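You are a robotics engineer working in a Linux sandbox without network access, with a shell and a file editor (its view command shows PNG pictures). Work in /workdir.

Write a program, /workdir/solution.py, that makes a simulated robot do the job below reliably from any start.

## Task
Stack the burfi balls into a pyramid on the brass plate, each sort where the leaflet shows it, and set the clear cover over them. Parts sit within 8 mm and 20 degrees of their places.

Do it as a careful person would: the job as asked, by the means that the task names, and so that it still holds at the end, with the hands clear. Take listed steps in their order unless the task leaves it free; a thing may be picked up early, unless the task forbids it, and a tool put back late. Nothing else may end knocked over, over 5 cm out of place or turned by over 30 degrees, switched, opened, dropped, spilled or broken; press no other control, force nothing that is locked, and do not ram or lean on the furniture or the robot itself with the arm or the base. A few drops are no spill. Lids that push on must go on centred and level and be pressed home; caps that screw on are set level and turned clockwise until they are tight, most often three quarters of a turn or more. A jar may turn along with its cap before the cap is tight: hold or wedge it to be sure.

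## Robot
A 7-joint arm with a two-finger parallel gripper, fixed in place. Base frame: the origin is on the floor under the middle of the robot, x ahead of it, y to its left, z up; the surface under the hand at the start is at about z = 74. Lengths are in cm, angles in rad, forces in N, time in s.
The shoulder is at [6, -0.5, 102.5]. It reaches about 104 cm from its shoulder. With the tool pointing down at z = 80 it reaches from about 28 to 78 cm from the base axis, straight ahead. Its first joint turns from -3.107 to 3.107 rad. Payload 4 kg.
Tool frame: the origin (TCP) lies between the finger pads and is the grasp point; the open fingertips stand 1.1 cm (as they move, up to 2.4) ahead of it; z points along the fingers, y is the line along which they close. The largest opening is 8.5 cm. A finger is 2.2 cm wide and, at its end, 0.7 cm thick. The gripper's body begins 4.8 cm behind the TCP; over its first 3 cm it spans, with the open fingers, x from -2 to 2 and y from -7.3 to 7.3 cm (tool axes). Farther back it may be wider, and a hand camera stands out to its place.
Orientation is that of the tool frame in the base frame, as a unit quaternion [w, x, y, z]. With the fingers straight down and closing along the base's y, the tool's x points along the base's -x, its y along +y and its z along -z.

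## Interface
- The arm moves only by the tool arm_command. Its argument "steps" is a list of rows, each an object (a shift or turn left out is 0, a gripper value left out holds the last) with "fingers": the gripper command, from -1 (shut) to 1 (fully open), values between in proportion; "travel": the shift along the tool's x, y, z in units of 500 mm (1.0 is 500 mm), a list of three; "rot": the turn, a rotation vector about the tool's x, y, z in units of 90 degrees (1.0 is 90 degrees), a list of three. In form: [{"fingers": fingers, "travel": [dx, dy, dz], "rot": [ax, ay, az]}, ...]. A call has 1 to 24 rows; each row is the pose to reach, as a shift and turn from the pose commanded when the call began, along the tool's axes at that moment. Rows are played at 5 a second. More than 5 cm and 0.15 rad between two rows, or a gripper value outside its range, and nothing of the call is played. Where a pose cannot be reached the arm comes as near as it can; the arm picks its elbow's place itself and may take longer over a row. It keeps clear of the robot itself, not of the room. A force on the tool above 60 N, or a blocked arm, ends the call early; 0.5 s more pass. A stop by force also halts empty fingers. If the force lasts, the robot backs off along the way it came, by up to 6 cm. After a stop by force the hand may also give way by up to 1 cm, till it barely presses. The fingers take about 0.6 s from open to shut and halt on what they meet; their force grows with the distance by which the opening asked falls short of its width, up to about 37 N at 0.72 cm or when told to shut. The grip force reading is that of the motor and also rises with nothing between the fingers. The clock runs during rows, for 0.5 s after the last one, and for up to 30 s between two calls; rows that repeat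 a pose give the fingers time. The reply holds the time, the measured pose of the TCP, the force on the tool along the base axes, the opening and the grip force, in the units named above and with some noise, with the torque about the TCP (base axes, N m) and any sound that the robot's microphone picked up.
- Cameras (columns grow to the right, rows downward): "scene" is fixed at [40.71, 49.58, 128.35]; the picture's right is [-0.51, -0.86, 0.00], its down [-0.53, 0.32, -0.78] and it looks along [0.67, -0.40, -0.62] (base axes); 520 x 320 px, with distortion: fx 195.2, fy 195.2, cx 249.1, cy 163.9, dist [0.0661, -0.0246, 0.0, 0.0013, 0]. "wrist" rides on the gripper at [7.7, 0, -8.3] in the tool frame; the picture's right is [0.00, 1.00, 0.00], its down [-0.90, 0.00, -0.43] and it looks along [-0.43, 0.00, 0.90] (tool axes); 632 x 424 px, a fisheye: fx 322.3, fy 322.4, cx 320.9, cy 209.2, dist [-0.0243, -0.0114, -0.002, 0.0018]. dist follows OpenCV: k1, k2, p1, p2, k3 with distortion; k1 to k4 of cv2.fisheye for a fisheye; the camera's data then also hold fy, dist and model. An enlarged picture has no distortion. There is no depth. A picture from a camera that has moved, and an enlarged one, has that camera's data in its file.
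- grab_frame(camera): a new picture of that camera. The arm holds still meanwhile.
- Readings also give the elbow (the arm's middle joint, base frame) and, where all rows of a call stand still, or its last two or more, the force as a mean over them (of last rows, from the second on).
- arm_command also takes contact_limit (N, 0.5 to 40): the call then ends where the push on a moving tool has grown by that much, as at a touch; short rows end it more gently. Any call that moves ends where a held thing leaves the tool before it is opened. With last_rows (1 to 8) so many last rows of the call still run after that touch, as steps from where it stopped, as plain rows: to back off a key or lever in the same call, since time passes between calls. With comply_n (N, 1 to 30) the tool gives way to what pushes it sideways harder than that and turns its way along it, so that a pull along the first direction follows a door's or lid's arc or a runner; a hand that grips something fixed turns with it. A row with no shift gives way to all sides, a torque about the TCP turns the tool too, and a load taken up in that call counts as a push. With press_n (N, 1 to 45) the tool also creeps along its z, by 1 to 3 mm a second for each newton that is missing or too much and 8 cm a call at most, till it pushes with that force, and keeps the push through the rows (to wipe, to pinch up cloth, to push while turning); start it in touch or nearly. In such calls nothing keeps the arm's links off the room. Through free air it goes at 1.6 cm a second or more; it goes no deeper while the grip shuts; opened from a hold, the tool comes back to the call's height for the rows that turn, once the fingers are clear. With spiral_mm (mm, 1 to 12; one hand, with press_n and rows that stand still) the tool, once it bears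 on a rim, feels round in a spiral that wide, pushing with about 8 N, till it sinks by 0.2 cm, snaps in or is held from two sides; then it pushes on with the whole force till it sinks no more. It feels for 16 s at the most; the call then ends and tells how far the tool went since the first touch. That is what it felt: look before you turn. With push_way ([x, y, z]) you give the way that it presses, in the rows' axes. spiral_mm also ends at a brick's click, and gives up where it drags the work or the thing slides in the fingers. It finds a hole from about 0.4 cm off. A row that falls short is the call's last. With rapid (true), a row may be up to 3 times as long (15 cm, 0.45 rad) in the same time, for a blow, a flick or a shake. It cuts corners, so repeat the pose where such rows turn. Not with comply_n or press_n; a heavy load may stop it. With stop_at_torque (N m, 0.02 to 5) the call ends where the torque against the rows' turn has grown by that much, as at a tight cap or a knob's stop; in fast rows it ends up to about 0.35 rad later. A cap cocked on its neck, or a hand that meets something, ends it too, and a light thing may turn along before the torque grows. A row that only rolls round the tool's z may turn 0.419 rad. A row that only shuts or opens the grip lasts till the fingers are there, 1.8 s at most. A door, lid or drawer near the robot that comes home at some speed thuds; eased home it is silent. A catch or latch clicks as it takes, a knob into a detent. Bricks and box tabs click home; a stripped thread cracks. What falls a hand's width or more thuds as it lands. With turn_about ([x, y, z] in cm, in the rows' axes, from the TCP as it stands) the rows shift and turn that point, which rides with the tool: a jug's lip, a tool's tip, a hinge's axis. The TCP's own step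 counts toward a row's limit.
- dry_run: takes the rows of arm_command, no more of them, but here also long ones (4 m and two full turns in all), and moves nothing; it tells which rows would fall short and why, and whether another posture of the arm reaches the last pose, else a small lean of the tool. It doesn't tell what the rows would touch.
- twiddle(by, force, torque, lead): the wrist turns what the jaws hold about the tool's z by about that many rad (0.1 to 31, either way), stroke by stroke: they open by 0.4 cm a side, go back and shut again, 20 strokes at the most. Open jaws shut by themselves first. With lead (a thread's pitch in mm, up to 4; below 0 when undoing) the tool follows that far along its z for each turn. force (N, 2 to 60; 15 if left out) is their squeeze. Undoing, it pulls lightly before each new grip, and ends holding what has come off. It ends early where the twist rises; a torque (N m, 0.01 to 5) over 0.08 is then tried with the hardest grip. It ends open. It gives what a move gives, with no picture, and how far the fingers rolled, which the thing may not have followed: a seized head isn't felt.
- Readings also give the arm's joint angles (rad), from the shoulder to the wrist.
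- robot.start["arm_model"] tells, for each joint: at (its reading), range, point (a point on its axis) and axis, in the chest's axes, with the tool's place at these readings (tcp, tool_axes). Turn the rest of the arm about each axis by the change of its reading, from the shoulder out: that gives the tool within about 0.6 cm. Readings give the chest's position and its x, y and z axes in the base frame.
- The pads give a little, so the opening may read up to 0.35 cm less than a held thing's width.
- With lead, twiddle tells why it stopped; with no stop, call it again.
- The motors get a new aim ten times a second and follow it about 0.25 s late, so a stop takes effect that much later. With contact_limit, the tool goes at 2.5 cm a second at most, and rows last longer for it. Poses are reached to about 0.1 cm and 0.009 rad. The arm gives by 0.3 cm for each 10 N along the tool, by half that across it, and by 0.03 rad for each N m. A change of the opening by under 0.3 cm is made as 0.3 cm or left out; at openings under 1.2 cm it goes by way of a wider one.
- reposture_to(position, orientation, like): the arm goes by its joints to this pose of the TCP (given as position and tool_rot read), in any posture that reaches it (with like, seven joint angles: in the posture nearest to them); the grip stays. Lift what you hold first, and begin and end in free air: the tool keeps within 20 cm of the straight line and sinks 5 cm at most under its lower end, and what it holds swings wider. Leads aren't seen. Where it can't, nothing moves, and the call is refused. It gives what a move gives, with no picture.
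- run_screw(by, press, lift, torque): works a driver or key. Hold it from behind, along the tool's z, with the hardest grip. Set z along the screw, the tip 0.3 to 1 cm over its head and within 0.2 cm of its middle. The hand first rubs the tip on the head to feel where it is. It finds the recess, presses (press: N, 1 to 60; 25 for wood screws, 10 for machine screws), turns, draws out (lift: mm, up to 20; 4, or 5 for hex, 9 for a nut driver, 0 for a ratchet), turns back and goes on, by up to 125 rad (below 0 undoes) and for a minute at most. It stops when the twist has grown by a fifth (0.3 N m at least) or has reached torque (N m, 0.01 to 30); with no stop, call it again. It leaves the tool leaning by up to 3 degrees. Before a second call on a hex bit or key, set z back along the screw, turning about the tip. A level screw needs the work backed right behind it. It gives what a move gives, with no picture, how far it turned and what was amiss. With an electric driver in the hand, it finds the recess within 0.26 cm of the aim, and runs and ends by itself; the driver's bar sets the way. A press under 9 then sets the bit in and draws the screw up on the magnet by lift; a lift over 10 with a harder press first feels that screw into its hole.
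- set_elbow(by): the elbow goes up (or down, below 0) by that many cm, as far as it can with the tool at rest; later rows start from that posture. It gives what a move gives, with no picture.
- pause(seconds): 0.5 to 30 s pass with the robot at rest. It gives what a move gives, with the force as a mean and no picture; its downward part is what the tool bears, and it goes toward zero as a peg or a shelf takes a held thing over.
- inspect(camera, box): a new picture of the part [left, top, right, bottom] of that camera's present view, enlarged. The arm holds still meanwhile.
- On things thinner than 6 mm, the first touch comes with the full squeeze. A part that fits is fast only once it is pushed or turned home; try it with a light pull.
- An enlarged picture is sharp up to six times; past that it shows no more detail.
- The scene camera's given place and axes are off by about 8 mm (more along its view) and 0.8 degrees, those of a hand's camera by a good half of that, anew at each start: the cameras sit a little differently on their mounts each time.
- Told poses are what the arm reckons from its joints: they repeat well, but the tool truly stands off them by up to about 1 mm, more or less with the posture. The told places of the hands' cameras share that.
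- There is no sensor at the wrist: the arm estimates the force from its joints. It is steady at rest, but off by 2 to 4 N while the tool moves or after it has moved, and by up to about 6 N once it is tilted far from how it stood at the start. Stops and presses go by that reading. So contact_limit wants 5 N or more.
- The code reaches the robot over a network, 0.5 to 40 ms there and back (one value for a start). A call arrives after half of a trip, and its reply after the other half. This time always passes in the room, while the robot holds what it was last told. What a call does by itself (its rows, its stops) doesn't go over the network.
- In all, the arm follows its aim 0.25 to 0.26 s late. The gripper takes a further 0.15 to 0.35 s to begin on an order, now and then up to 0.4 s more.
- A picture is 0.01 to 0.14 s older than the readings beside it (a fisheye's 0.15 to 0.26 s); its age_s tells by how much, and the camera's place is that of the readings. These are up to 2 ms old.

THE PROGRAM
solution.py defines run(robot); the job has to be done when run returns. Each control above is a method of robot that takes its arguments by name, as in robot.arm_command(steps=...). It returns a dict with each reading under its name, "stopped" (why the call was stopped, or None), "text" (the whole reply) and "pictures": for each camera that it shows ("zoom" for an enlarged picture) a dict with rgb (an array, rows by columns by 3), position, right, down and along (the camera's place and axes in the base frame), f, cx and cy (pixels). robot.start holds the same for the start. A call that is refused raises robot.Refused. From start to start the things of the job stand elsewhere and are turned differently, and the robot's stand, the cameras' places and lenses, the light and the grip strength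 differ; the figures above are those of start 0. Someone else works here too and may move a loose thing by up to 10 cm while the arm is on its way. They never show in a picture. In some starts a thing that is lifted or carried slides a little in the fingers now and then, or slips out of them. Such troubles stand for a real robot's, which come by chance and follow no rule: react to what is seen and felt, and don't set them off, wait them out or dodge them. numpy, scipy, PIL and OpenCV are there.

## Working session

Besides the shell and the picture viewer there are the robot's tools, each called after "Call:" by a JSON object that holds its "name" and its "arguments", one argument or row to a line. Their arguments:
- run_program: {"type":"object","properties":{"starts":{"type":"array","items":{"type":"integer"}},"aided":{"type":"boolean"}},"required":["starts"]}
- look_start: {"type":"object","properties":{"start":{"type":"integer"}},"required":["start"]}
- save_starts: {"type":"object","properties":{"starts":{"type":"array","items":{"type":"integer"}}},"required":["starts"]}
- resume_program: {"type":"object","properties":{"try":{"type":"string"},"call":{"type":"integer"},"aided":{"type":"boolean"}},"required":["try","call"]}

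Start 0 reads:
time: 0.0
position: [50.74, -19.44, 102.57]
tool_rot: [0.0, 0.0, 1.0, 0.0]
wrist_force: [0.0, 0.0, 0.0]
torque: [0.0, 0.0, 0.0]
grip_width: 8.52
gripper_force: 0.1
joint angles: [0.005, 0.492, 0.686, 1.367, -0.309, 1.389, -2.464]
elbow: [26.3, -0.58, 139.39]
chest position: [0.01, -0.01, 102.49]
chest axes: [[1.0, -0.0002, 0.0], [0.0002, 1.0, 0.0], [0.0, 0.0, 1.0]]
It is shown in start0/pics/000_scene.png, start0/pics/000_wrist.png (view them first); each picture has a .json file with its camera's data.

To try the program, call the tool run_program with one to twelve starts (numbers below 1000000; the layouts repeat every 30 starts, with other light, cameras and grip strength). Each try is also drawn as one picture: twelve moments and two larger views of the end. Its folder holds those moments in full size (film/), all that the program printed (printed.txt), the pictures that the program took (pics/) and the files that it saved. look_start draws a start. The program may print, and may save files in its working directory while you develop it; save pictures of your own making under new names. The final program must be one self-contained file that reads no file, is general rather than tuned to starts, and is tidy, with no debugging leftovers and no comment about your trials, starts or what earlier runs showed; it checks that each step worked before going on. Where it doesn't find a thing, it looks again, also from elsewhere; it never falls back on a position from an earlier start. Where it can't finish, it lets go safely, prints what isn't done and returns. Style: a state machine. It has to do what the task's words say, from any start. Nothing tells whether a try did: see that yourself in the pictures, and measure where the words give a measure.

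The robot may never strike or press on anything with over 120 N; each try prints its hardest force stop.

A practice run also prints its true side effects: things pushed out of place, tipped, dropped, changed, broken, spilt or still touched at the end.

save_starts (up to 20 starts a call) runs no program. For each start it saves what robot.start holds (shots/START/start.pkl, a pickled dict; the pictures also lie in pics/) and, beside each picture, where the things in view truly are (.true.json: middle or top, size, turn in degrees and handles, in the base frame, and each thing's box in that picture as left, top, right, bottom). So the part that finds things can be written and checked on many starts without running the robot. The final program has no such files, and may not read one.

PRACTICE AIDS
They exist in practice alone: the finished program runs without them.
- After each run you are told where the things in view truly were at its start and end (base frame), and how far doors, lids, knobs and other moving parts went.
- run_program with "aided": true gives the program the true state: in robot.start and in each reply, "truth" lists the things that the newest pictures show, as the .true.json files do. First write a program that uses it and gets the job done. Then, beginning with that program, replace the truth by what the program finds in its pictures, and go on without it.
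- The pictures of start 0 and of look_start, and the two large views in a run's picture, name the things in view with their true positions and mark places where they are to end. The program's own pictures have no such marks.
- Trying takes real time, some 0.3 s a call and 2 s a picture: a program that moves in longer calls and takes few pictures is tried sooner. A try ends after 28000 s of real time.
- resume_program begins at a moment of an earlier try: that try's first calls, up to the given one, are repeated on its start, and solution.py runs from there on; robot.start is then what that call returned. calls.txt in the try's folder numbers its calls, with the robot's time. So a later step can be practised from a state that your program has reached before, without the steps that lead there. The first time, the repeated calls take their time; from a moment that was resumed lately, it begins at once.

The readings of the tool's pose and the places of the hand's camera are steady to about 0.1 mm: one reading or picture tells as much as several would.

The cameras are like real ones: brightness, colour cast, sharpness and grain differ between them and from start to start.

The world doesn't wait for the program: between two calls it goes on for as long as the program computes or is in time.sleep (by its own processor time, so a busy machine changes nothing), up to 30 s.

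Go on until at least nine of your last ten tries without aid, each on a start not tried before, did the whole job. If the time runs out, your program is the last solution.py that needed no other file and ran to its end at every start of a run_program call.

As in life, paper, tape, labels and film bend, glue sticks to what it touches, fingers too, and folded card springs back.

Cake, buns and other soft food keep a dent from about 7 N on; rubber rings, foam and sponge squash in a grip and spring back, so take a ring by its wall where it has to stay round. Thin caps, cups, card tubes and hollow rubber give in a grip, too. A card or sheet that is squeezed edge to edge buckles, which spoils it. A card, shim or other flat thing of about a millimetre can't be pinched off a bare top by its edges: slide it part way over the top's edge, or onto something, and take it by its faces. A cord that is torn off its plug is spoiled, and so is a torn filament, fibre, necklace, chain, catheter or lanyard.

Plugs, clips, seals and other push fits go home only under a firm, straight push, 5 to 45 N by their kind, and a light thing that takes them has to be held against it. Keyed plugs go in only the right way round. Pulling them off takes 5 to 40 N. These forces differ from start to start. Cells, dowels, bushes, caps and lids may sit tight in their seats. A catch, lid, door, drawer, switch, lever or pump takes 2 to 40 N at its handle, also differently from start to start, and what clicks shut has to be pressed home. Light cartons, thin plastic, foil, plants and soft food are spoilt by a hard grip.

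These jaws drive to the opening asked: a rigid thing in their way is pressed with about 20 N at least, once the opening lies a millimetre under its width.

```bash
cd /workdir; ls -laR . | head -50; cat start0/pics/*.json
```

```text
.:
total 16
drwxr-xr-x  4 agent agent 4096 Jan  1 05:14 .
drwxr-xr-x 22 root  root  4096 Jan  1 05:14 ..
drwxr-xr-x  2 agent agent 4096 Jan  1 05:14 pics
drwxr-xr-x  3 agent agent 4096 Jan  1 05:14 start0

./pics:
total 8
drwxr-xr-x 2 agent agent 4096 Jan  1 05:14 .
drwxr-xr-x 4 agent agent 4096 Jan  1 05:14 ..

./start0:
total 12
drwxr-xr-x 3 agent agent 4096 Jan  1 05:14 .
drwxr-xr-x 4 agent agent 4096 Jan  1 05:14 ..
drwxr-xr-x 2 agent agent 4096 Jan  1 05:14 pics

./start0/pics:
total 620
drwxr-xr-x 2 agent agent   4096 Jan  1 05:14 .
drwxr-xr-x 3 agent agent   4096 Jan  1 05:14 ..
-rw-r--r-- 1 agent agent    271 Jan  1  1970 000_scene.json
-rw-r--r-- 1 agent agent 235135 Jan  1  1970 000_scene.png
-rw-r--r-- 1 agent agent    271 Jan  1  1970 000_wrist.json
-rw-r--r-- 1 agent agent 379061 Jan  1  1970 000_wrist.png
{"position": [40.71, 49.58, 128.35], "right": [-0.5105, -0.8599, 0.0], "down": [-0.5349, 0.3175, -0.783], "along": [0.6733, -0.3997, -0.6221], "f": 195.2, "cx": 249.1, "cy": 163.9, "fy": 195.2, "dist": [0.0661, -0.0246, 0.0, 0.0013, 0], "model": "radial", "age_s": 0.075}{"position": [43.11, -19.49, 110.92], "right": [0.0012, 1.0, -0.0004], "down": [0.9024, -0.001, 0.4309], "along": [0.4309, -0.001, -0.9024], "f": 322.3, "cx": 320.9, "cy": 209.2, "fy": 322.4, "dist": [-0.0243, -0.0114, -0.002, 0.0018], "model": "fisheye", "age_s": 0.189}
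```

View /workdir/start0/pics/000_scene.png

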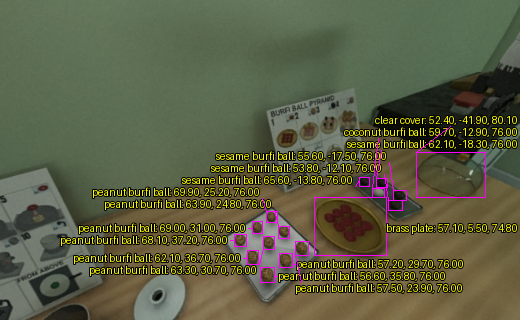

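View /workdir/start0/pics/000_wrist.png

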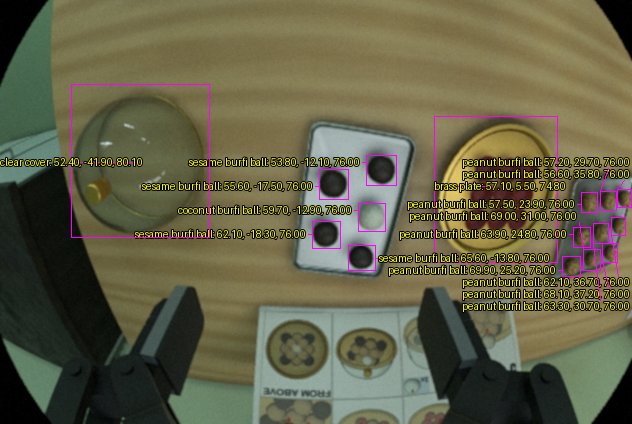

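Call:
{"name": "save_starts", "arguments": {
  "starts": [0,1,2,3,4,5,6,7,8,9,10,11,12,13,14,15,16,17,18,19]
}}

```text
shots/0: start.pkl, pics/000_scene.true.json, pics/000_wrist.true.json
shots/1: start.pkl, pics/000_scene.true.json, pics/000_wrist.true.json
shots/2: start.pkl, pics/000_scene.true.json, pics/000_wrist.true.json
shots/3: start.pkl, pics/000_scene.true.json, pics/000_wrist.true.json
shots/4: start.pkl, pics/000_scene.true.json, pics/000_wrist.true.json
shots/5: start.pkl, pics/000_scene.true.json, pics/000_wrist.true.json
shots/6: start.pkl, pics/000_scene.true.json, pics/000_wrist.true.json
shots/7: start.pkl, pics/000_scene.true.json, pics/000_wrist.true.json
shots/8: start.pkl, pics/000_scene.true.json, pics/000_wrist.true.json
shots/9: start.pkl, pics/000_scene.true.json, pics/000_wrist.true.json
shots/10: start.pkl, pics/000_scene.true.json, pics/000_wrist.true.json
shots/11: start.pkl, pics/000_scene.true.json, pics/000_wrist.true.json
shots/12: start.pkl, pics/000_scene.true.json, pics/000_wrist.true.json
shots/13: start.pkl, pics/000_scene.true.json, pics/000_wrist.true.json
shots/14: start.pkl, pics/000_scene.true.json, pics/000_wrist.true.json
shots/15: start.pkl, pics/000_scene.true.json, pics/000_wrist.true.json
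shots/16: start.pkl, pics/000_scene.true.json, pics/000_wrist.true.json
shots/17: start.pkl, pics/000_scene.true.json, pics/000_wrist.true.json
shots/18: start.pkl, pics/000_scene.true.json, pics/000_wrist.true.json
shots/19: start.pkl, pics/000_scene.true.json, pics/000_wrist.true.json
```

Call:
{"name": "look_start", "arguments": {
  "start": 1
}}

```text
time: 0.0
position: [34.52, -28.03, 102.01]
tool_rot: [0.0, 0.0, 1.0, 0.0]
wrist_force: [0.0, 0.0, 0.0]
torque: [0.0, 0.0, 0.0]
grip_width: 8.5
gripper_force: 0.0
joint angles: [-0.749, 0.246, 0.038, 1.66, -0.01, 1.236, -2.351]
elbow: [13.2, -7.41, 143.31]
chest position: [-0.01, 0.01, 102.49]
chest axes: [[1.0, -0.0002, 0.0], [0.0002, 1.0, 0.0], [0.0, 0.0, 1.0]]
pictures: runs/002_start1/pics/000_scene.png, runs/002_start1/pics/000_wrist.png
```

```bash
cd /workdir; ls shots/0 shots/0/pics; cat shots/0/pics/*.true.json; python3 -c "
import pickle
d=pickle.load(open('shots/0/start.pkl','rb'))
for k,v in d.items():
    if k!='pictures': print(k,v)
for k,v in d['pictures'].items():
    print(k,{a:(b if a!='rgb' else b.shape) for a,b in v.items()})
"; nproc; free -g; python3 -c "import cv2,scipy,numpy;print(cv2.__version__,scipy.__version__,numpy.__version__)"; pip list 2>/dev/null
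```

```text
shots/0:
pics
start.pkl

shots/0/pics:
000_scene.json
000_scene.png
000_scene.true.json
000_wrist.json
000_wrist.png
000_wrist.true.json
{"time_s": 0.0, "things": [{"name": "brass plate", "centre": [57.1, 5.5, 74.8], "size": [19.6, 19.6, 1.6], "yaw": -90.0, "tilt": 0, "foot_top_z": [74.0, 75.6], "box": [314, 197, 386, 255]}, {"name": "peanut burfi ball", "centre": [56.6, 35.8, 76.0], "size": [3.2, 3.2, 3.2], "yaw": 102.0, "tilt": 0, "foot_top_z": [74.4, 77.6], "box": [260, 267, 274, 282]}, {"name": "peanut burfi ball", "centre": [62.1, 36.7, 76.0], "size": [3.2, 3.2, 3.2], "yaw": 54.0, "tilt": 0, "foot_top_z": [74.4, 77.6], "box": [247, 250, 258, 264]}, {"name": "peanut burfi ball", "centre": [68.1, 37.2, 76.0], "size": [3.2, 3.2, 3.2], "yaw": -66.0, "tilt": 0, "foot_top_z": [74.4, 77.6], "box": [234, 234, 246, 246]}, {"name": "peanut burfi ball", "centre": [57.2, 29.7, 76.0], "size": [3.2, 3.2, 3.2], "yaw": 1.0, "tilt": 0, "foot_top_z": [74.4, 77.6], "box": [279, 253, 292, 267]}, {"name": "peanut burfi ball", "centre": [63.3, 30.7, 76.0], "size": [3.2, 3.2, 3.2], "yaw": -121.0, "tilt": 0, "foot_top_z": [74.4, 77.6], "box": [263, 236, 274, 249]}, {"name": "sesame burfi ball", "centre": [53.8, -12.1, 76.0], "size": [3.2, 3.2, 3.2], "yaw": -92.0, "tilt": 0, "foot_top_z": [74.4, 77.6], "box": [388, 200, 402, 210]}, {"name": "sesame burfi ball", "centre": [55.6, -17.5, 76.0], "size": [3.2, 3.2, 3.2], "yaw": 83.0, "tilt": 0, "foot_top_z": [74.4, 77.6], "box": [393, 190, 406, 200]}, {"name": "sesame burfi ball", "centre": [62.1, -18.3, 76.0], "size": [3.2, 3.2, 3.2], "yaw": 19.0, "tilt": 0, "foot_top_z": [74.4, 77.6], "box": [376, 178, 387, 187]}, {"name": "sesame burfi ball", "centre": [65.6, -13.8, 76.0], "size": [3.2, 3.2, 3.2], "yaw": -45.0, "tilt": 0, "foot_top_z":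 [74.4, 77.6], "box": [359, 177, 369, 186]}, {"name": "peanut burfi ball", "centre": [69.0, 31.0, 76.0], "size": [3.2, 3.2, 3.2], "yaw": 94.0, "tilt": 0, "foot_top_z": [74.4, 77.6], "box": [252, 221, 262, 233]}, {"name": "peanut burfi ball", "centre": [57.5, 23.9, 76.0], "size": [3.2, 3.2, 3.2], "yaw": 116.0, "tilt": 0, "foot_top_z": [74.4, 77.6], "box": [295, 241, 308, 255]}, {"name": "peanut burfi ball", "centre": [63.9, 24.8, 76.0], "size": [3.2, 3.2, 3.2], "yaw": -61.0, "tilt": 0, "foot_top_z": [74.4, 77.6], "box": [278, 226, 289, 238]}, {"name": "peanut burfi ball", "centre": [69.9, 25.2, 76.0], "size": [3.2, 3.2, 3.2], "yaw": -2.0, "tilt": 0, "foot_top_z": [74.4, 77.6], "box": [266, 211, 277, 222]}, {"name": "coconut burfi ball", "centre": [59.7, -12.9, 76.0], "size": [3.2, 3.2, 3.2], "yaw": -171.0, "tilt": 0, "foot_top_z": [74.4, 77.6], "box": [372, 188, 384, 197]}, {"name": "clear cover", "centre": [52.4, -41.9, 80.1], "size": [17.2, 17.2, 12.2], "yaw": -159.0, "tilt": 0, "foot_top_z": [74.0, 86.2], "box": [416, 152, 485, 197]}]}{"time_s": 0.0, "things": [{"name": "brass plate", "centre": [57.1, 5.5, 74.8], "size": [19.6, 19.6, 1.6], "yaw": -90.0, "tilt": 0, "foot_top_z": [74.0, 75.6], "box": [434, 116, 557, 262]}, {"name": "peanut burfi ball", "centre": [56.6, 35.8, 76.0], "size": [3.2, 3.2, 3.2], "yaw": 102.0, "tilt": 0, "foot_top_z": [74.4, 77.6], "box": [617, 189, 631, 207]}, {"name": "peanut burfi ball", "centre": [62.1, 36.7, 76.0], "size": [3.2, 3.2, 3.2], "yaw": 54.0, "tilt": 0, "foot_top_z": [74.4, 77.6], "box": [611, 217, 625, 235]}, {"name": "peanut burfi ball", "centre": [68.1, 37.2, 76.0], "size": [3.2, 3.2, 3.2], "yaw": -66.0, "tilt": 0, "foot_top_z": [74.4, 77.6], "box": [602, 243, 617, 262]}, {"name": "peanut burfi ball", "centre": [57.2, 29.7, 76.0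], "size": [3.2, 3.2, 3.2], "yaw": 1.0, "tilt": 0, "foot_top_z": [74.4, 77.6], "box": [600, 191, 616, 210]}, {"name": "peanut burfi ball", "centre": [63.3, 30.7, 76.0], "size": [3.2, 3.2, 3.2], "yaw": -121.0, "tilt": 0, "foot_top_z": [74.4, 77.6], "box": [593, 223, 608, 243]}, {"name": "sesame burfi ball", "centre": [53.8, -12.1, 76.0], "size": [3.2, 3.2, 3.2], "yaw": -92.0, "tilt": 0, "foot_top_z": [74.4, 77.6], "box": [366, 155, 396, 185]}, {"name": "sesame burfi ball", "centre": [55.6, -17.5, 76.0], "size": [3.2, 3.2, 3.2], "yaw": 83.0, "tilt": 0, "foot_top_z": [74.4, 77.6], "box": [319, 169, 348, 199]}, {"name": "sesame burfi ball", "centre": [62.1, -18.3, 76.0], "size": [3.2, 3.2, 3.2], "yaw": 19.0, "tilt": 0, "foot_top_z": [74.4, 77.6], "box": [312, 221, 340, 248]}, {"name": "sesame burfi ball", "centre": [65.6, -13.8, 76.0], "size": [3.2, 3.2, 3.2], "yaw": -45.0, "tilt": 0, "foot_top_z": [74.4, 77.6], "box": [348, 245, 375, 270]}, {"name": "peanut burfi ball", "centre": [69.0, 31.0, 76.0], "size": [3.2, 3.2, 3.2], "yaw": 94.0, "tilt": 0, "foot_top_z": [74.4, 77.6], "box": [583, 249, 600, 270]}, {"name": "peanut burfi ball", "centre": [57.5, 23.9, 76.0], "size": [3.2, 3.2, 3.2], "yaw": 116.0, "tilt": 0, "foot_top_z": [74.4, 77.6], "box": [581, 192, 597, 212]}, {"name": "peanut burfi ball", "centre": [63.9, 24.8, 76.0], "size": [3.2, 3.2, 3.2], "yaw": -61.0, "tilt": 0, "foot_top_z": [74.4, 77.6], "box": [573, 227, 590, 247]}, {"name": "peanut burfi ball", "centre": [69.9, 25.2, 76.0], "size": [3.2, 3.2, 3.2], "yaw": -2.0, "tilt": 0, "foot_top_z": [74.4, 77.6], "box": [562, 256, 580, 276]}, {"name": "coconut burfi ball", "centre": [59.7, -12.9, 76.0], "size": [3.2, 3.2, 3.2], "yaw": -171.0, "tilt": 0, "foot_top_z": [74.4, 77.6], "box": [358, 203, 385, 231]}, {"name":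 "clear cover", "centre": [52.4, -41.9, 80.1], "size": [17.2, 17.2, 12.2], "yaw": -159.0, "tilt": 0, "foot_top_z": [74.0, 86.2], "box": [71, 84, 209, 237]}]}stopped None
text time: 0.0
position: [50.74, -19.44, 102.57]
tool_rot: [0.0, 0.0, 1.0, 0.0]
wrist_force: [0.0, 0.0, 0.0]
torque: [0.0, 0.0, 0.0]
grip_width: 8.52
gripper_force: 0.1
joint angles: [0.005, 0.492, 0.686, 1.367, -0.309, 1.389, -2.464]
elbow: [26.3, -0.58, 139.39]
chest position: [0.01, -0.01, 102.49]
chest axes: [[1.0, -0.0002, 0.0], [0.0002, 1.0, 0.0], [0.0, 0.0, 1.0]]
time 0.0
position [50.74, -19.44, 102.57]
tool_rot [0.0, 0.0, 1.0, 0.0]
wrist_force [0.0, 0.0, 0.0]
torque [0.0, 0.0, 0.0]
grip_width 8.52
gripper_force 0.1
joint angles [0.005, 0.492, 0.686, 1.367, -0.309, 1.389, -2.464]
elbow [26.3, -0.58, 139.39]
chest position [0.01, -0.01, 102.49]
chest axes [[1.0, -0.0002, 0.0], [0.0002, 1.0, 0.0], [0.0, 0.0, 1.0]]
arm_model {'at': [0.00489, 0.49271, 0.68522, 1.36712, -0.30927, 1.38876, -2.46528], 'range': [[-3.05433, 3.05433], [-2.19911, 2.19911], [-3.05433, 3.05433], [0.03491, 2.53073], [-3.05433, 3.05433], [-2.04204, 2.04204], [-3.05433, 3.05433]], 'point': [[6.0, 0.0, -12.84], [6.0, -0.54, 0.0], [15.95, -1.13, 18.54], [26.26, -0.58, 36.88], [42.59, -12.92, 32.93], [50.73, -19.44, 31.02], [50.75, -19.43, 14.28]], 'axis': [[0.0, 0.0, 1.0], [-0.0049, 1.0, 0.0], [-0.4729, -0.0023, -0.8811], [0.5537, 0.7771, -0.2993], [-0.7669, 0.6159, 0.1804], [0.6262, 0.7796, 0.0001], [-0.0005, 0.0003, 1.0]], 'slides': [False, False, False, False, False, False, False], 'tcp': [50.76, -19.43, 0.07], 'tool_axes': [[-1.0, 0.0003, -0.0005], [0.0003, 1.0, -0.0002], [0.0005, -0.0003, -1.0]]}
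scene {'position': array([ 40.71,  49.58, 128.35]), 'right': array([-0.5105, -0.8599,  0.    ]), 'down': array([-0.5349,  0.3175, -0.783 ]), 'along': array([ 0.6733, -0.3997, -0.6221]), 'f': 195.2, 'cx': 249.1, 'cy': 163.9, 'fy': 195.2, 'dist': array([ 0.0661, -0.0246,  0.    ,  0.0013,  0.    ]), 'model': 'radial', 'age_s': 0.075, 'rgb': (320, 520, 3)}
wrist {'position': array([ 43.11, -19.49, 110.92]), 'right': array([ 1.2e-03,  1.0e+00, -4.0e-04]), 'down': array([ 0.9024, -0.001 ,  0.4309]), 'along': array([ 0.4309, -0.001 , -0.9024]), 'f': 322.3, 'cx': 320.9, 'cy': 209.2, 'fy': 322.4, 'dist': array([-0.0243, -0.0114, -0.002 ,  0.0018]), 'model': 'fisheye', 'age_s': 0.189, 'rgb': (424, 632, 3)}
2
               total        used        free      shared  buff/cache   available
Mem:               3           0           3           0           0           3
Swap:              0           0           0
4.12.0 1.16.1 2.3.5
```

View /workdir/runs/002_start1/pics/000_scene.png

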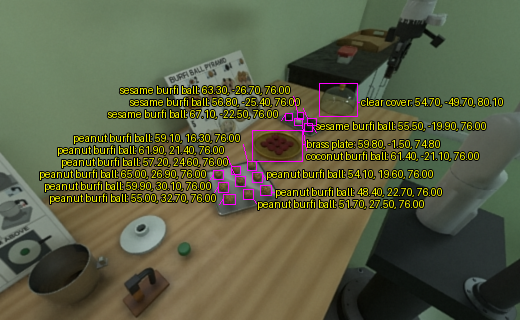

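View /workdir/runs/002_start1/pics/000_wrist.png

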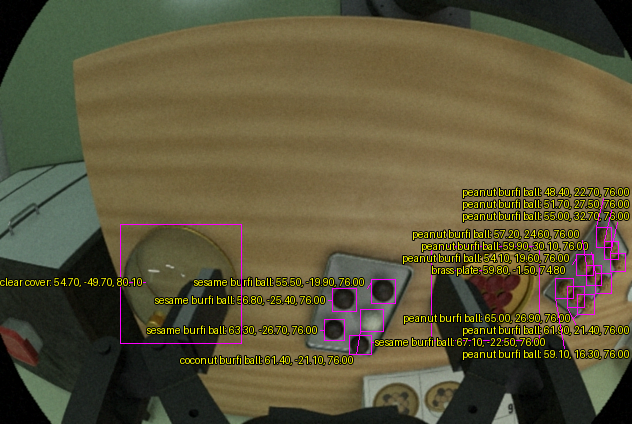

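```bash
cd /workdir; mkdir -p w; cat > w/mont.py <<'E'
import pickle,sys,cv2,numpy as np
def mont(ims,cols,sc=1):
    ims=[cv2.resize(i,None,fx=sc,fy=sc,interpolation=cv2.INTER_CUBIC if sc>1 else cv2.INTER_AREA) for i in ims]
    h=max(i.shape[0] for i in ims);w=max(i.shape[1] for i in ims)
    rows=(len(ims)+cols-1)//cols
    o=np.zeros((rows*h,cols*w,3),np.uint8)
    for k,i in enumerate(ims):
        o[k//cols*h:k//cols*h+i.shape[0],k%cols*w:k%cols*w+i.shape[1]]=i
    return o
if __name__=='__main__':
  for cam in ['scene','wrist']:
    for b in range(0,20,12):
        ims=[pickle.load(open(f'shots/{s}/start.pkl','rb'))['pictures'][cam]['rgb'][:,:,::-1] for s in range(b,min(b+12,20))]
        cv2.imwrite(f'w/m_{cam}_{b}.png',mont(ims,3))
E
python3 w/mont.py; python3 -c "
import json,pickle
for s in range(20):
    d=pickle.load(open(f'shots/{s}/start.pkl','rb'))
    T={}
    for c in ['scene','wrist']:
        for t in json.load(open(f'shots/{s}/pics/000_{c}.true.json'))['things']:
            T[(t['name'],tuple(t['centre']))]=t
    from collections import Counter
    print(s,d['position'],d['tool_rot'],d['pictures']['scene']['position'],dict(Counter(k[0].split()[0] for k in T)))
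    for k,t in T.items():
        if 'ball' not in k[0]: print('    ',k,t['size'],t['yaw'],t['foot_top_z'])
    print('    ',set((k[0],tuple(t['size']),k[1][2]) for k,t in T.items() if 'ball' in k[0]))
"
```

```text
0 [50.74, -19.44, 102.57] [0.0, 0.0, 1.0, 0.0] [ 40.71  49.58 128.35] {'brass': 1, 'peanut': 9, 'sesame': 4, 'coconut': 1, 'clear': 1}
     ('brass plate', (57.1, 5.5, 74.8)) [19.6, 19.6, 1.6] -90.0 [74.0, 75.6]
     ('clear cover', (52.4, -41.9, 80.1)) [17.2, 17.2, 12.2] -159.0 [74.0, 86.2]
     {('sesame burfi ball', (3.2, 3.2, 3.2), 76.0), ('peanut burfi ball', (3.2, 3.2, 3.2), 76.0), ('coconut burfi ball', (3.2, 3.2, 3.2), 76.0)}
1 [34.52, -28.03, 102.01] [0.0, 0.0, 1.0, 0.0] [ 22.5   64.37 128.33] {'brass': 1, 'peanut': 9, 'sesame': 4, 'coconut': 1, 'clear': 1}
     ('brass plate', (59.8, -1.5, 74.8)) [19.6, 19.6, 1.6] -95.0 [74.0, 75.6]
     ('clear cover', (54.7, -49.7, 80.1)) [17.2, 17.2, 12.2] -143.0 [74.0, 86.2]
     {('sesame burfi ball', (3.2, 3.2, 3.2), 76.0), ('peanut burfi ball', (3.2, 3.2, 3.2), 76.0), ('coconut burfi ball', (3.2, 3.2, 3.2), 76.0)}
2 [45.93, -2.26, 103.75] [0.0, 0.0, 1.0, 0.0] [ 22.81 -49.89 128.34] {'brass': 1, 'peanut': 9, 'sesame': 4, 'coconut': 1, 'clear': 1}
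     ('brass plate', (57.9, -7.6, 74.8)) [19.6, 19.6, 1.6] -88.0 [74.0, 75.6]
     ('clear cover', (60.4, -50.1, 80.1)) [17.2, 17.2, 12.2] 87.0 [74.0, 86.2]
     {('sesame burfi ball', (3.2, 3.2, 3.2), 76.0), ('peanut burfi ball', (3.2, 3.2, 3.2), 76.0), ('coconut burfi ball', (3.2, 3.2, 3.2), 76.0)}
3 [43.64, -14.58, 106.23] [0.001, 0.0, 1.0, 0.0] [ 40.81  64.66 144.42] {'brass': 1, 'peanut': 9, 'sesame': 4, 'coconut': 1, 'clear': 1}
     ('brass plate', (71.2, 13.4, 74.8)) [19.6, 19.6, 1.6] -173.0 [74.0, 75.6]
     ('clear cover', (64.9, -31.0, 80.1)) [17.2, 17.2, 12.2] -33.0 [74.0, 86.2]
     {('sesame burfi ball', (3.2, 3.2, 3.2), 76.0), ('peanut burfi ball', (3.2, 3.2, 3.2), 76.0), ('coconut burfi ball', (3.2, 3.2, 3.2), 76.0)}
4 [41.21, 13.03, 100.12] [0.0, 0.001, 1.0, 0.001] [ 21.91 -64.39 144.16] {'brass': 1, 'peanut': 9, 'sesame': 4, 'coconut': 1, 'clear': 1}
     ('brass plate', (59.1, -1.5, 74.8)) [19.6, 19.6, 1.6] -100.0 [74.0, 75.6]
     ('clear cover', (59.6, -46.7, 80.1)) [17.2, 17.2, 12.2] -174.0 [74.0, 86.2]
     {('sesame burfi ball', (3.2, 3.2, 3.2), 76.0), ('peanut burfi ball', (3.2, 3.2, 3.2), 76.0), ('coconut burfi ball', (3.2, 3.2, 3.2), 76.0)}
5 [33.28, -31.7, 106.59] [0.0, 0.0, 1.0, 0.0] [ 40.53  49.36 128.36] {'brass': 1, 'peanut': 9, 'sesame': 4, 'coconut': 1, 'clear': 1}
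     ('brass plate', (48.4, 4.1, 74.8)) [19.6, 19.6, 1.6] 94.0 [74.0, 75.6]
     ('clear cover', (56.6, -42.6, 80.1)) [17.2, 17.2, 12.2] -143.0 [74.0, 86.2]
     {('sesame burfi ball', (3.2, 3.2, 3.2), 76.0), ('peanut burfi ball', (3.2, 3.2, 3.2), 76.0), ('coconut burfi ball', (3.2, 3.2, 3.2), 76.0)}
6 [45.07, 8.79, 108.61] [0.0, 0.001, 1.0, 0.0] [ 22.3   49.14 128.48] {'brass': 1, 'peanut': 9, 'sesame': 4, 'coconut': 1, 'clear': 1}
     ('brass plate', (60.0, -1.9, 74.8)) [19.6, 19.6, 1.6] 171.0 [74.0, 75.6]
     ('clear cover', (73.2, -44.3, 80.1)) [17.2, 17.2, 12.2] 120.0 [74.0, 86.2]
     {('sesame burfi ball', (3.2, 3.2, 3.2), 76.0), ('peanut burfi ball', (3.2, 3.2, 3.2), 76.0), ('coconut burfi ball', (3.2, 3.2, 3.2), 76.0)}
7 [50.95, -18.96, 100.59] [0.0, -0.002, 1.0, -0.001] [ 22.59  49.65 144.21] {'brass': 1, 'peanut': 9, 'sesame': 4, 'coconut': 1, 'clear': 1}
     ('brass plate', (66.3, 13.5, 74.8)) [19.6, 19.6, 1.6] -77.0 [74.0, 75.6]
     ('clear cover', (65.8, -28.7, 80.1)) [17.2, 17.2, 12.2] 51.0 [74.0, 86.2]
     {('sesame burfi ball', (3.2, 3.2, 3.2), 76.0), ('peanut burfi ball', (3.2, 3.2, 3.2), 76.0), ('coconut burfi ball', (3.2, 3.2, 3.2), 76.0)}
8 [27.27, 37.06, 107.49] [0.0, 0.0, 1.0, 0.0] [ 40.18  49.49 128.11] {'brass': 1, 'peanut': 9, 'sesame': 4, 'coconut': 1, 'clear': 1}
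     ('brass plate', (59.9, 14.5, 74.8)) [19.6, 19.6, 1.6] 0.0 [74.0, 75.6]
     ('clear cover', (57.5, -31.0, 80.1)) [17.2, 17.2, 12.2] -69.0 [74.0, 86.2]
     {('sesame burfi ball', (3.2, 3.2, 3.2), 76.0), ('peanut burfi ball', (3.2, 3.2, 3.2), 76.0), ('coconut burfi ball', (3.2, 3.2, 3.2), 76.0)}
9 [51.39, 4.9, 104.69] [0.0, 0.001, 1.0, -0.002] [ 22.76 -49.75 144.33] {'brass': 1, 'peanut': 9, 'sesame': 4, 'coconut': 1, 'clear': 1}
     ('brass plate', (52.1, 12.6, 74.8)) [19.6, 19.6, 1.6] -86.0 [74.0, 75.6]
     ('clear cover', (77.7, -28.1, 80.1)) [17.2, 17.2, 12.2] -58.0 [74.0, 86.2]
     {('sesame burfi ball', (3.2, 3.2, 3.2), 76.0), ('peanut burfi ball', (3.2, 3.2, 3.2), 76.0), ('coconut burfi ball', (3.2, 3.2, 3.2), 76.0)}
10 [52.21, -15.01, 103.35] [0.001, 0.002, 1.0, 0.001] [ 22.49 -49.6  144.16] {'brass': 1, 'peanut': 9, 'sesame': 4, 'coconut': 1, 'clear': 1}
     ('brass plate', (56.3, 7.9, 74.8)) [19.6, 19.6, 1.6] 4.0 [74.0, 75.6]
     ('clear cover', (42.6, -36.2, 80.1)) [17.2, 17.2, 12.2] 124.0 [74.0, 86.2]
     {('sesame burfi ball', (3.2, 3.2, 3.2), 76.0), ('peanut burfi ball', (3.2, 3.2, 3.2), 76.0), ('coconut burfi ball', (3.2, 3.2, 3.2), 76.0)}
11 [44.79, -30.81, 99.05] [0.0, 0.0, 1.0, 0.0] [ 22.2   64.2  144.36] {'brass': 1, 'peanut': 9, 'sesame': 4, 'coconut': 1, 'clear': 1}
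     ('brass plate', (71.2, 7.7, 74.8)) [19.6, 19.6, 1.6] -93.0 [74.0, 75.6]
     ('clear cover', (86.6, -24.5, 80.1)) [17.2, 17.2, 12.2] 159.0 [74.0, 86.2]
     {('sesame burfi ball', (3.2, 3.2, 3.2), 76.0), ('peanut burfi ball', (3.2, 3.2, 3.2), 76.0), ('coconut burfi ball', (3.2, 3.2, 3.2), 76.0)}
12 [35.92, 32.06, 97.8] [0.0, 0.0, 1.0, 0.0] [ 39.95  64.32 144.21] {'brass': 1, 'peanut': 9, 'sesame': 4, 'coconut': 1, 'clear': 1}
     ('brass plate', (63.0, 2.8, 74.8)) [19.6, 19.6, 1.6] -85.0 [74.0, 75.6]
     ('clear cover', (53.8, -37.1, 80.1)) [17.2, 17.2, 12.2] -17.0 [74.0, 86.2]
     {('sesame burfi ball', (3.2, 3.2, 3.2), 76.0), ('peanut burfi ball', (3.2, 3.2, 3.2), 76.0), ('coconut burfi ball', (3.2, 3.2, 3.2), 76.0)}
13 [54.32, -2.38, 99.69] [0.002, 0.001, 1.0, 0.0] [ 22.76  49.54 128.44] {'brass': 1, 'peanut': 9, 'sesame': 4, 'coconut': 1, 'clear': 1}
     ('brass plate', (46.2, 7.7, 74.8)) [19.6, 19.6, 1.6] -98.0 [74.0, 75.6]
     ('clear cover', (52.0, -37.5, 80.1)) [17.2, 17.2, 12.2] 142.0 [74.0, 86.2]
     {('sesame burfi ball', (3.2, 3.2, 3.2), 76.0), ('peanut burfi ball', (3.2, 3.2, 3.2), 76.0), ('coconut burfi ball', (3.2, 3.2, 3.2), 76.0)}
14 [45.94, 2.11, 102.48] [0.001, 0.001, 1.0, 0.001] [  5.61  49.3  128.35] {'brass': 1, 'peanut': 9, 'sesame': 4, 'coconut': 1, 'clear': 1}
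     ('brass plate', (60.7, 3.6, 74.8)) [19.6, 19.6, 1.6] -88.0 [74.0, 75.6]
     ('clear cover', (56.7, -39.2, 80.1)) [17.2, 17.2, 12.2] -158.0 [74.0, 86.2]
     {('sesame burfi ball', (3.2, 3.2, 3.2), 76.0), ('peanut burfi ball', (3.2, 3.2, 3.2), 76.0), ('coconut burfi ball', (3.2, 3.2, 3.2), 76.0)}
15 [33.33, 34.87, 99.21] [0.0, 0.001, 1.0, 0.001] [ 40.08 -49.37 144.17] {'brass': 1, 'peanut': 9, 'sesame': 4, 'coconut': 1, 'clear': 1}
     ('brass plate', (61.6, 7.8, 74.8)) [19.6, 19.6, 1.6] 171.0 [74.0, 75.6]
     ('clear cover', (65.6, -33.0, 80.1)) [17.2, 17.2, 12.2] 179.0 [74.0, 86.2]
     {('sesame burfi ball', (3.2, 3.2, 3.2), 76.0), ('peanut burfi ball', (3.2, 3.2, 3.2), 76.0), ('coconut burfi ball', (3.2, 3.2, 3.2), 76.0)}
16 [53.63, 8.92, 98.64] [0.001, -0.001, 1.0, 0.0] [ 40.49 -64.35 128.34] {'brass': 1, 'peanut': 9, 'sesame': 4, 'coconut': 1, 'clear': 1}
     ('brass plate', (67.5, 6.9, 74.8)) [19.6, 19.6, 1.6] -90.0 [74.0, 75.6]
     ('clear cover', (61.4, -36.6, 80.1)) [17.2, 17.2, 12.2] 81.0 [74.0, 86.2]
     {('sesame burfi ball', (3.2, 3.2, 3.2), 76.0), ('peanut burfi ball', (3.2, 3.2, 3.2), 76.0), ('coconut burfi ball', (3.2, 3.2, 3.2), 76.0)}
17 [45.87, 2.69, 104.95] [0.0, 0.0, 1.0, 0.0] [ 22.52 -64.33 128.38] {'brass': 1, 'peanut': 9, 'sesame': 4, 'coconut': 1, 'clear': 1}
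     ('brass plate', (55.9, 3.0, 74.8)) [19.6, 19.6, 1.6] 179.0 [74.0, 75.6]
     ('clear cover', (61.0, -39.9, 80.1)) [17.2, 17.2, 12.2] -56.0 [74.0, 86.2]
     {('sesame burfi ball', (3.2, 3.2, 3.2), 76.0), ('peanut burfi ball', (3.2, 3.2, 3.2), 76.0), ('coconut burfi ball', (3.2, 3.2, 3.2), 76.0)}
18 [46.32, 11.28, 103.47] [-0.001, 0.0, 1.0, 0.0] [ 40.12 -49.47 144.11] {'brass': 1, 'peanut': 9, 'sesame': 4, 'coconut': 1, 'clear': 1}
     ('brass plate', (65.5, 4.8, 74.8)) [19.6, 19.6, 1.6] -88.0 [74.0, 75.6]
     ('clear cover', (70.6, -44.9, 80.1)) [17.2, 17.2, 12.2] -131.0 [74.0, 86.2]
     {('sesame burfi ball', (3.2, 3.2, 3.2), 76.0), ('peanut burfi ball', (3.2, 3.2, 3.2), 76.0), ('coconut burfi ball', (3.2, 3.2, 3.2), 76.0)}
19 [55.32, -2.68, 98.89] [0.0, -0.001, 1.0, 0.0] [  5.81  49.89 128.35] {'brass': 1, 'peanut': 9, 'sesame': 4, 'coconut': 1, 'clear': 1}
     ('brass plate', (67.2, 8.8, 74.8)) [19.6, 19.6, 1.6] -99.0 [74.0, 75.6]
     ('clear cover', (65.6, -36.5, 80.1)) [17.2, 17.2, 12.2] -24.0 [74.0, 86.2]
     {('sesame burfi ball', (3.2, 3.2, 3.2), 76.0), ('peanut burfi ball', (3.2, 3.2, 3.2), 76.0), ('coconut burfi ball', (3.2, 3.2, 3.2), 76.0)}
```

View /workdir/w/m_scene_0.png

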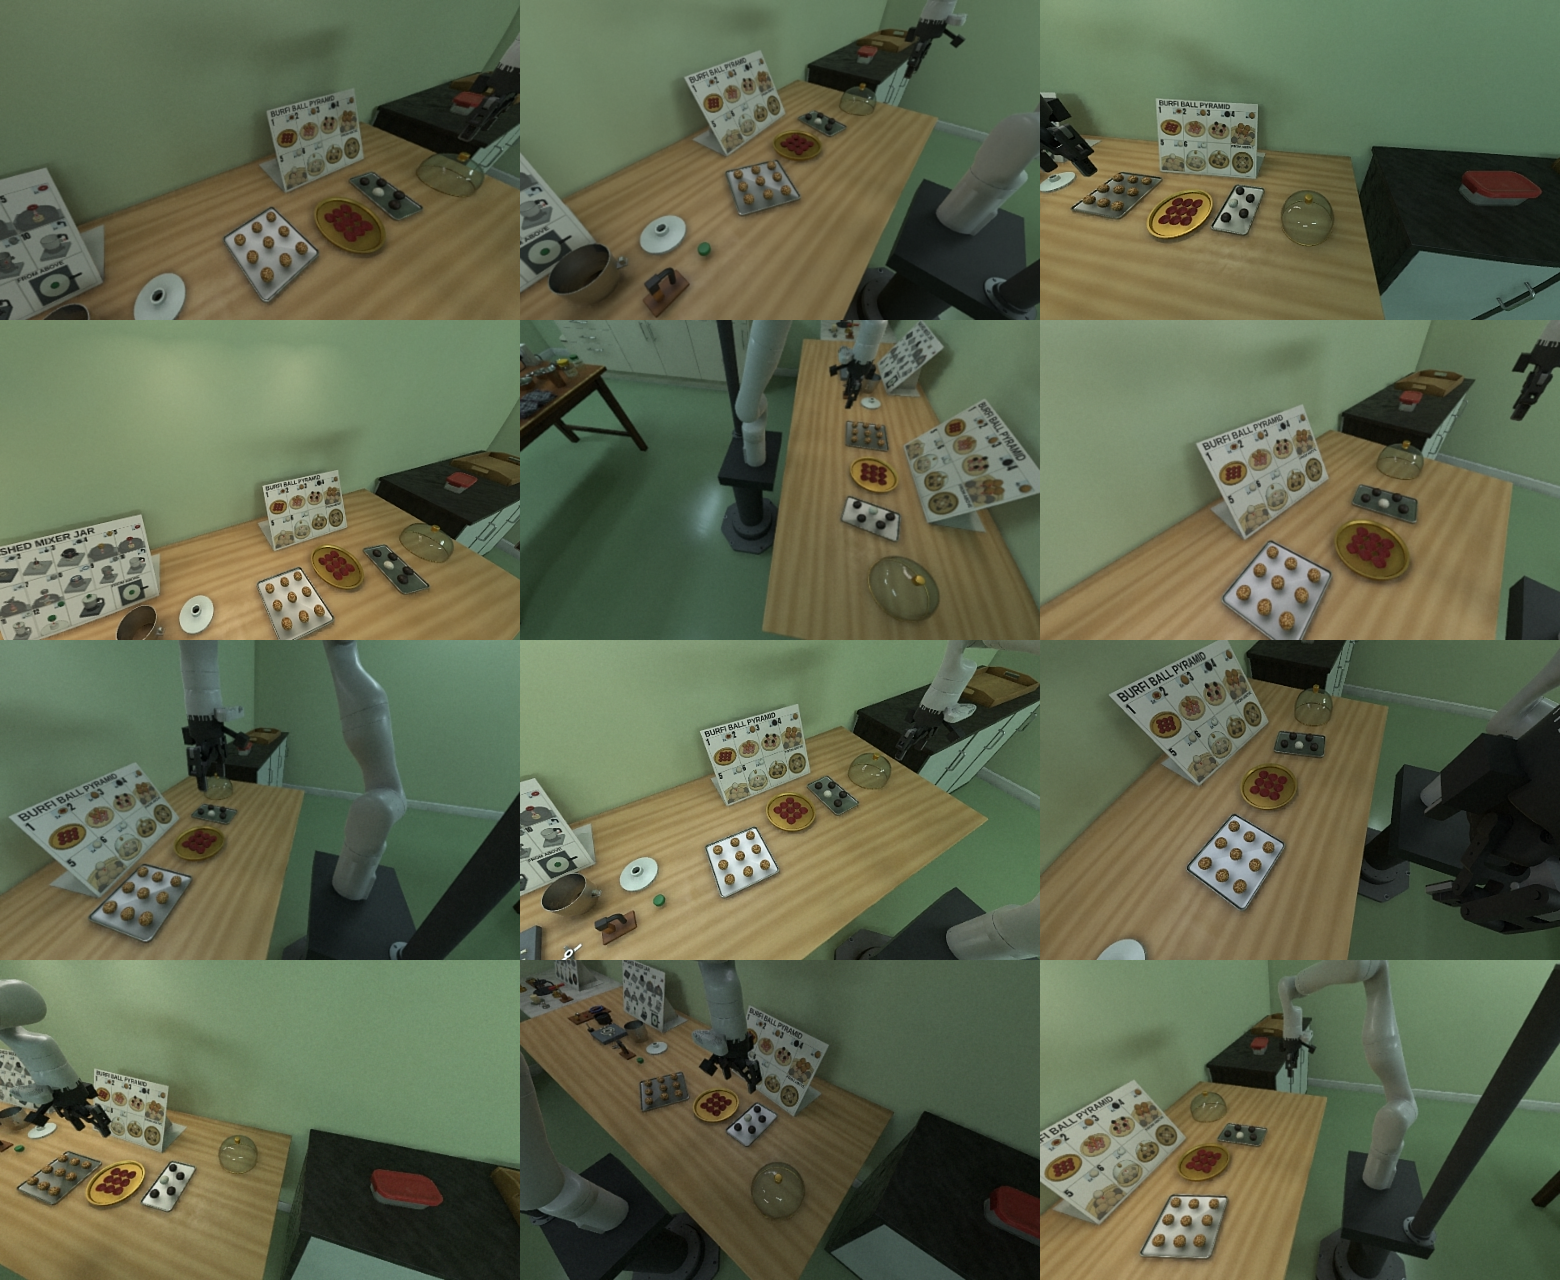

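View /workdir/w/m_wrist_0.png

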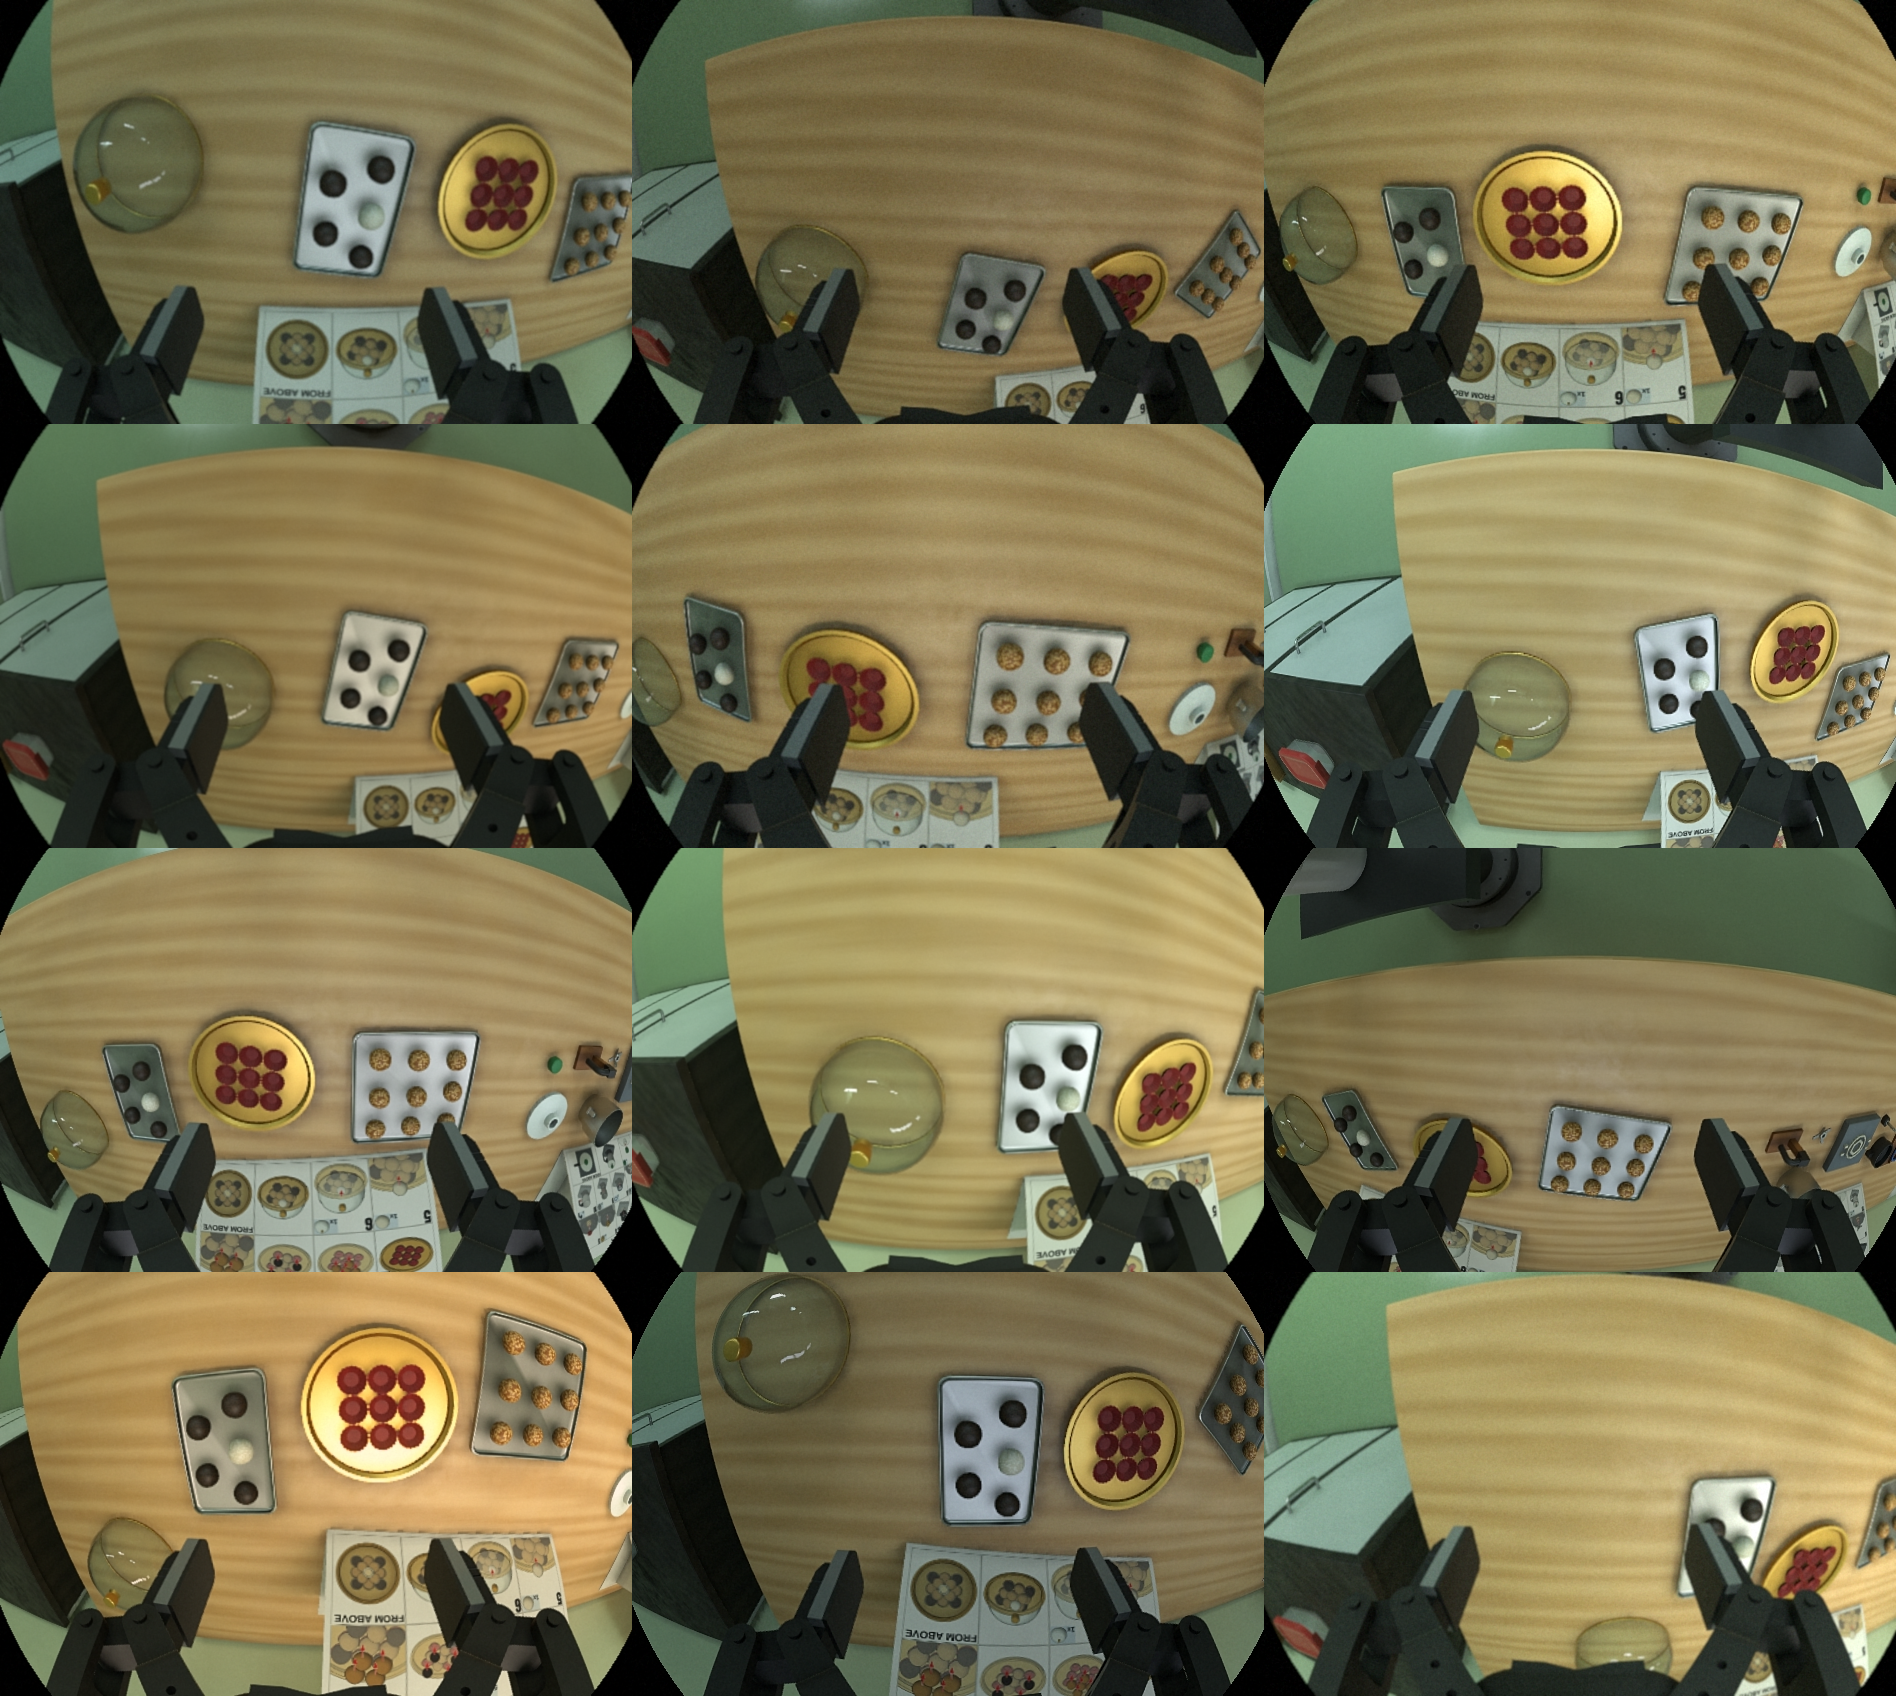

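```bash
cd /workdir; cat > solution.py <<'E'
import numpy as np
def run(robot):
    r=robot.inspect(camera='scene',box=[110,90,230,185])
    print(r['text'])
    print({k:v for k,v in r['pictures']['zoom'].items() if k!='rgb'}, r['pictures']['zoom']['rgb'].shape, r['pictures'].keys())
    r=robot.inspect(camera='scene',box=[115,95,170,140])
    r=robot.inspect(camera='scene',box=[165,95,220,140])
    r=robot.inspect(camera='scene',box=[115,135,170,180])
    r=robot.inspect(camera='scene',box=[165,135,220,180])
    r=robot.inspect(camera='wrist',box=[200,130,370,300])
    print({k:v for k,v in r['pictures']['zoom'].items() if k!='rgb'}, r['pictures']['zoom']['rgb'].shape)
    r=robot.inspect(camera='wrist',box=[400,170,560,320])
    r=robot.inspect(camera='wrist',box=[0,170,120,300])
    r=robot.arm_command(steps=[dict(fingers=1,travel=[0,0,-0.02],rot=[0,0,0])])
    print(r['text'], r['pictures'].keys())
E
```

```text
(no output)
```

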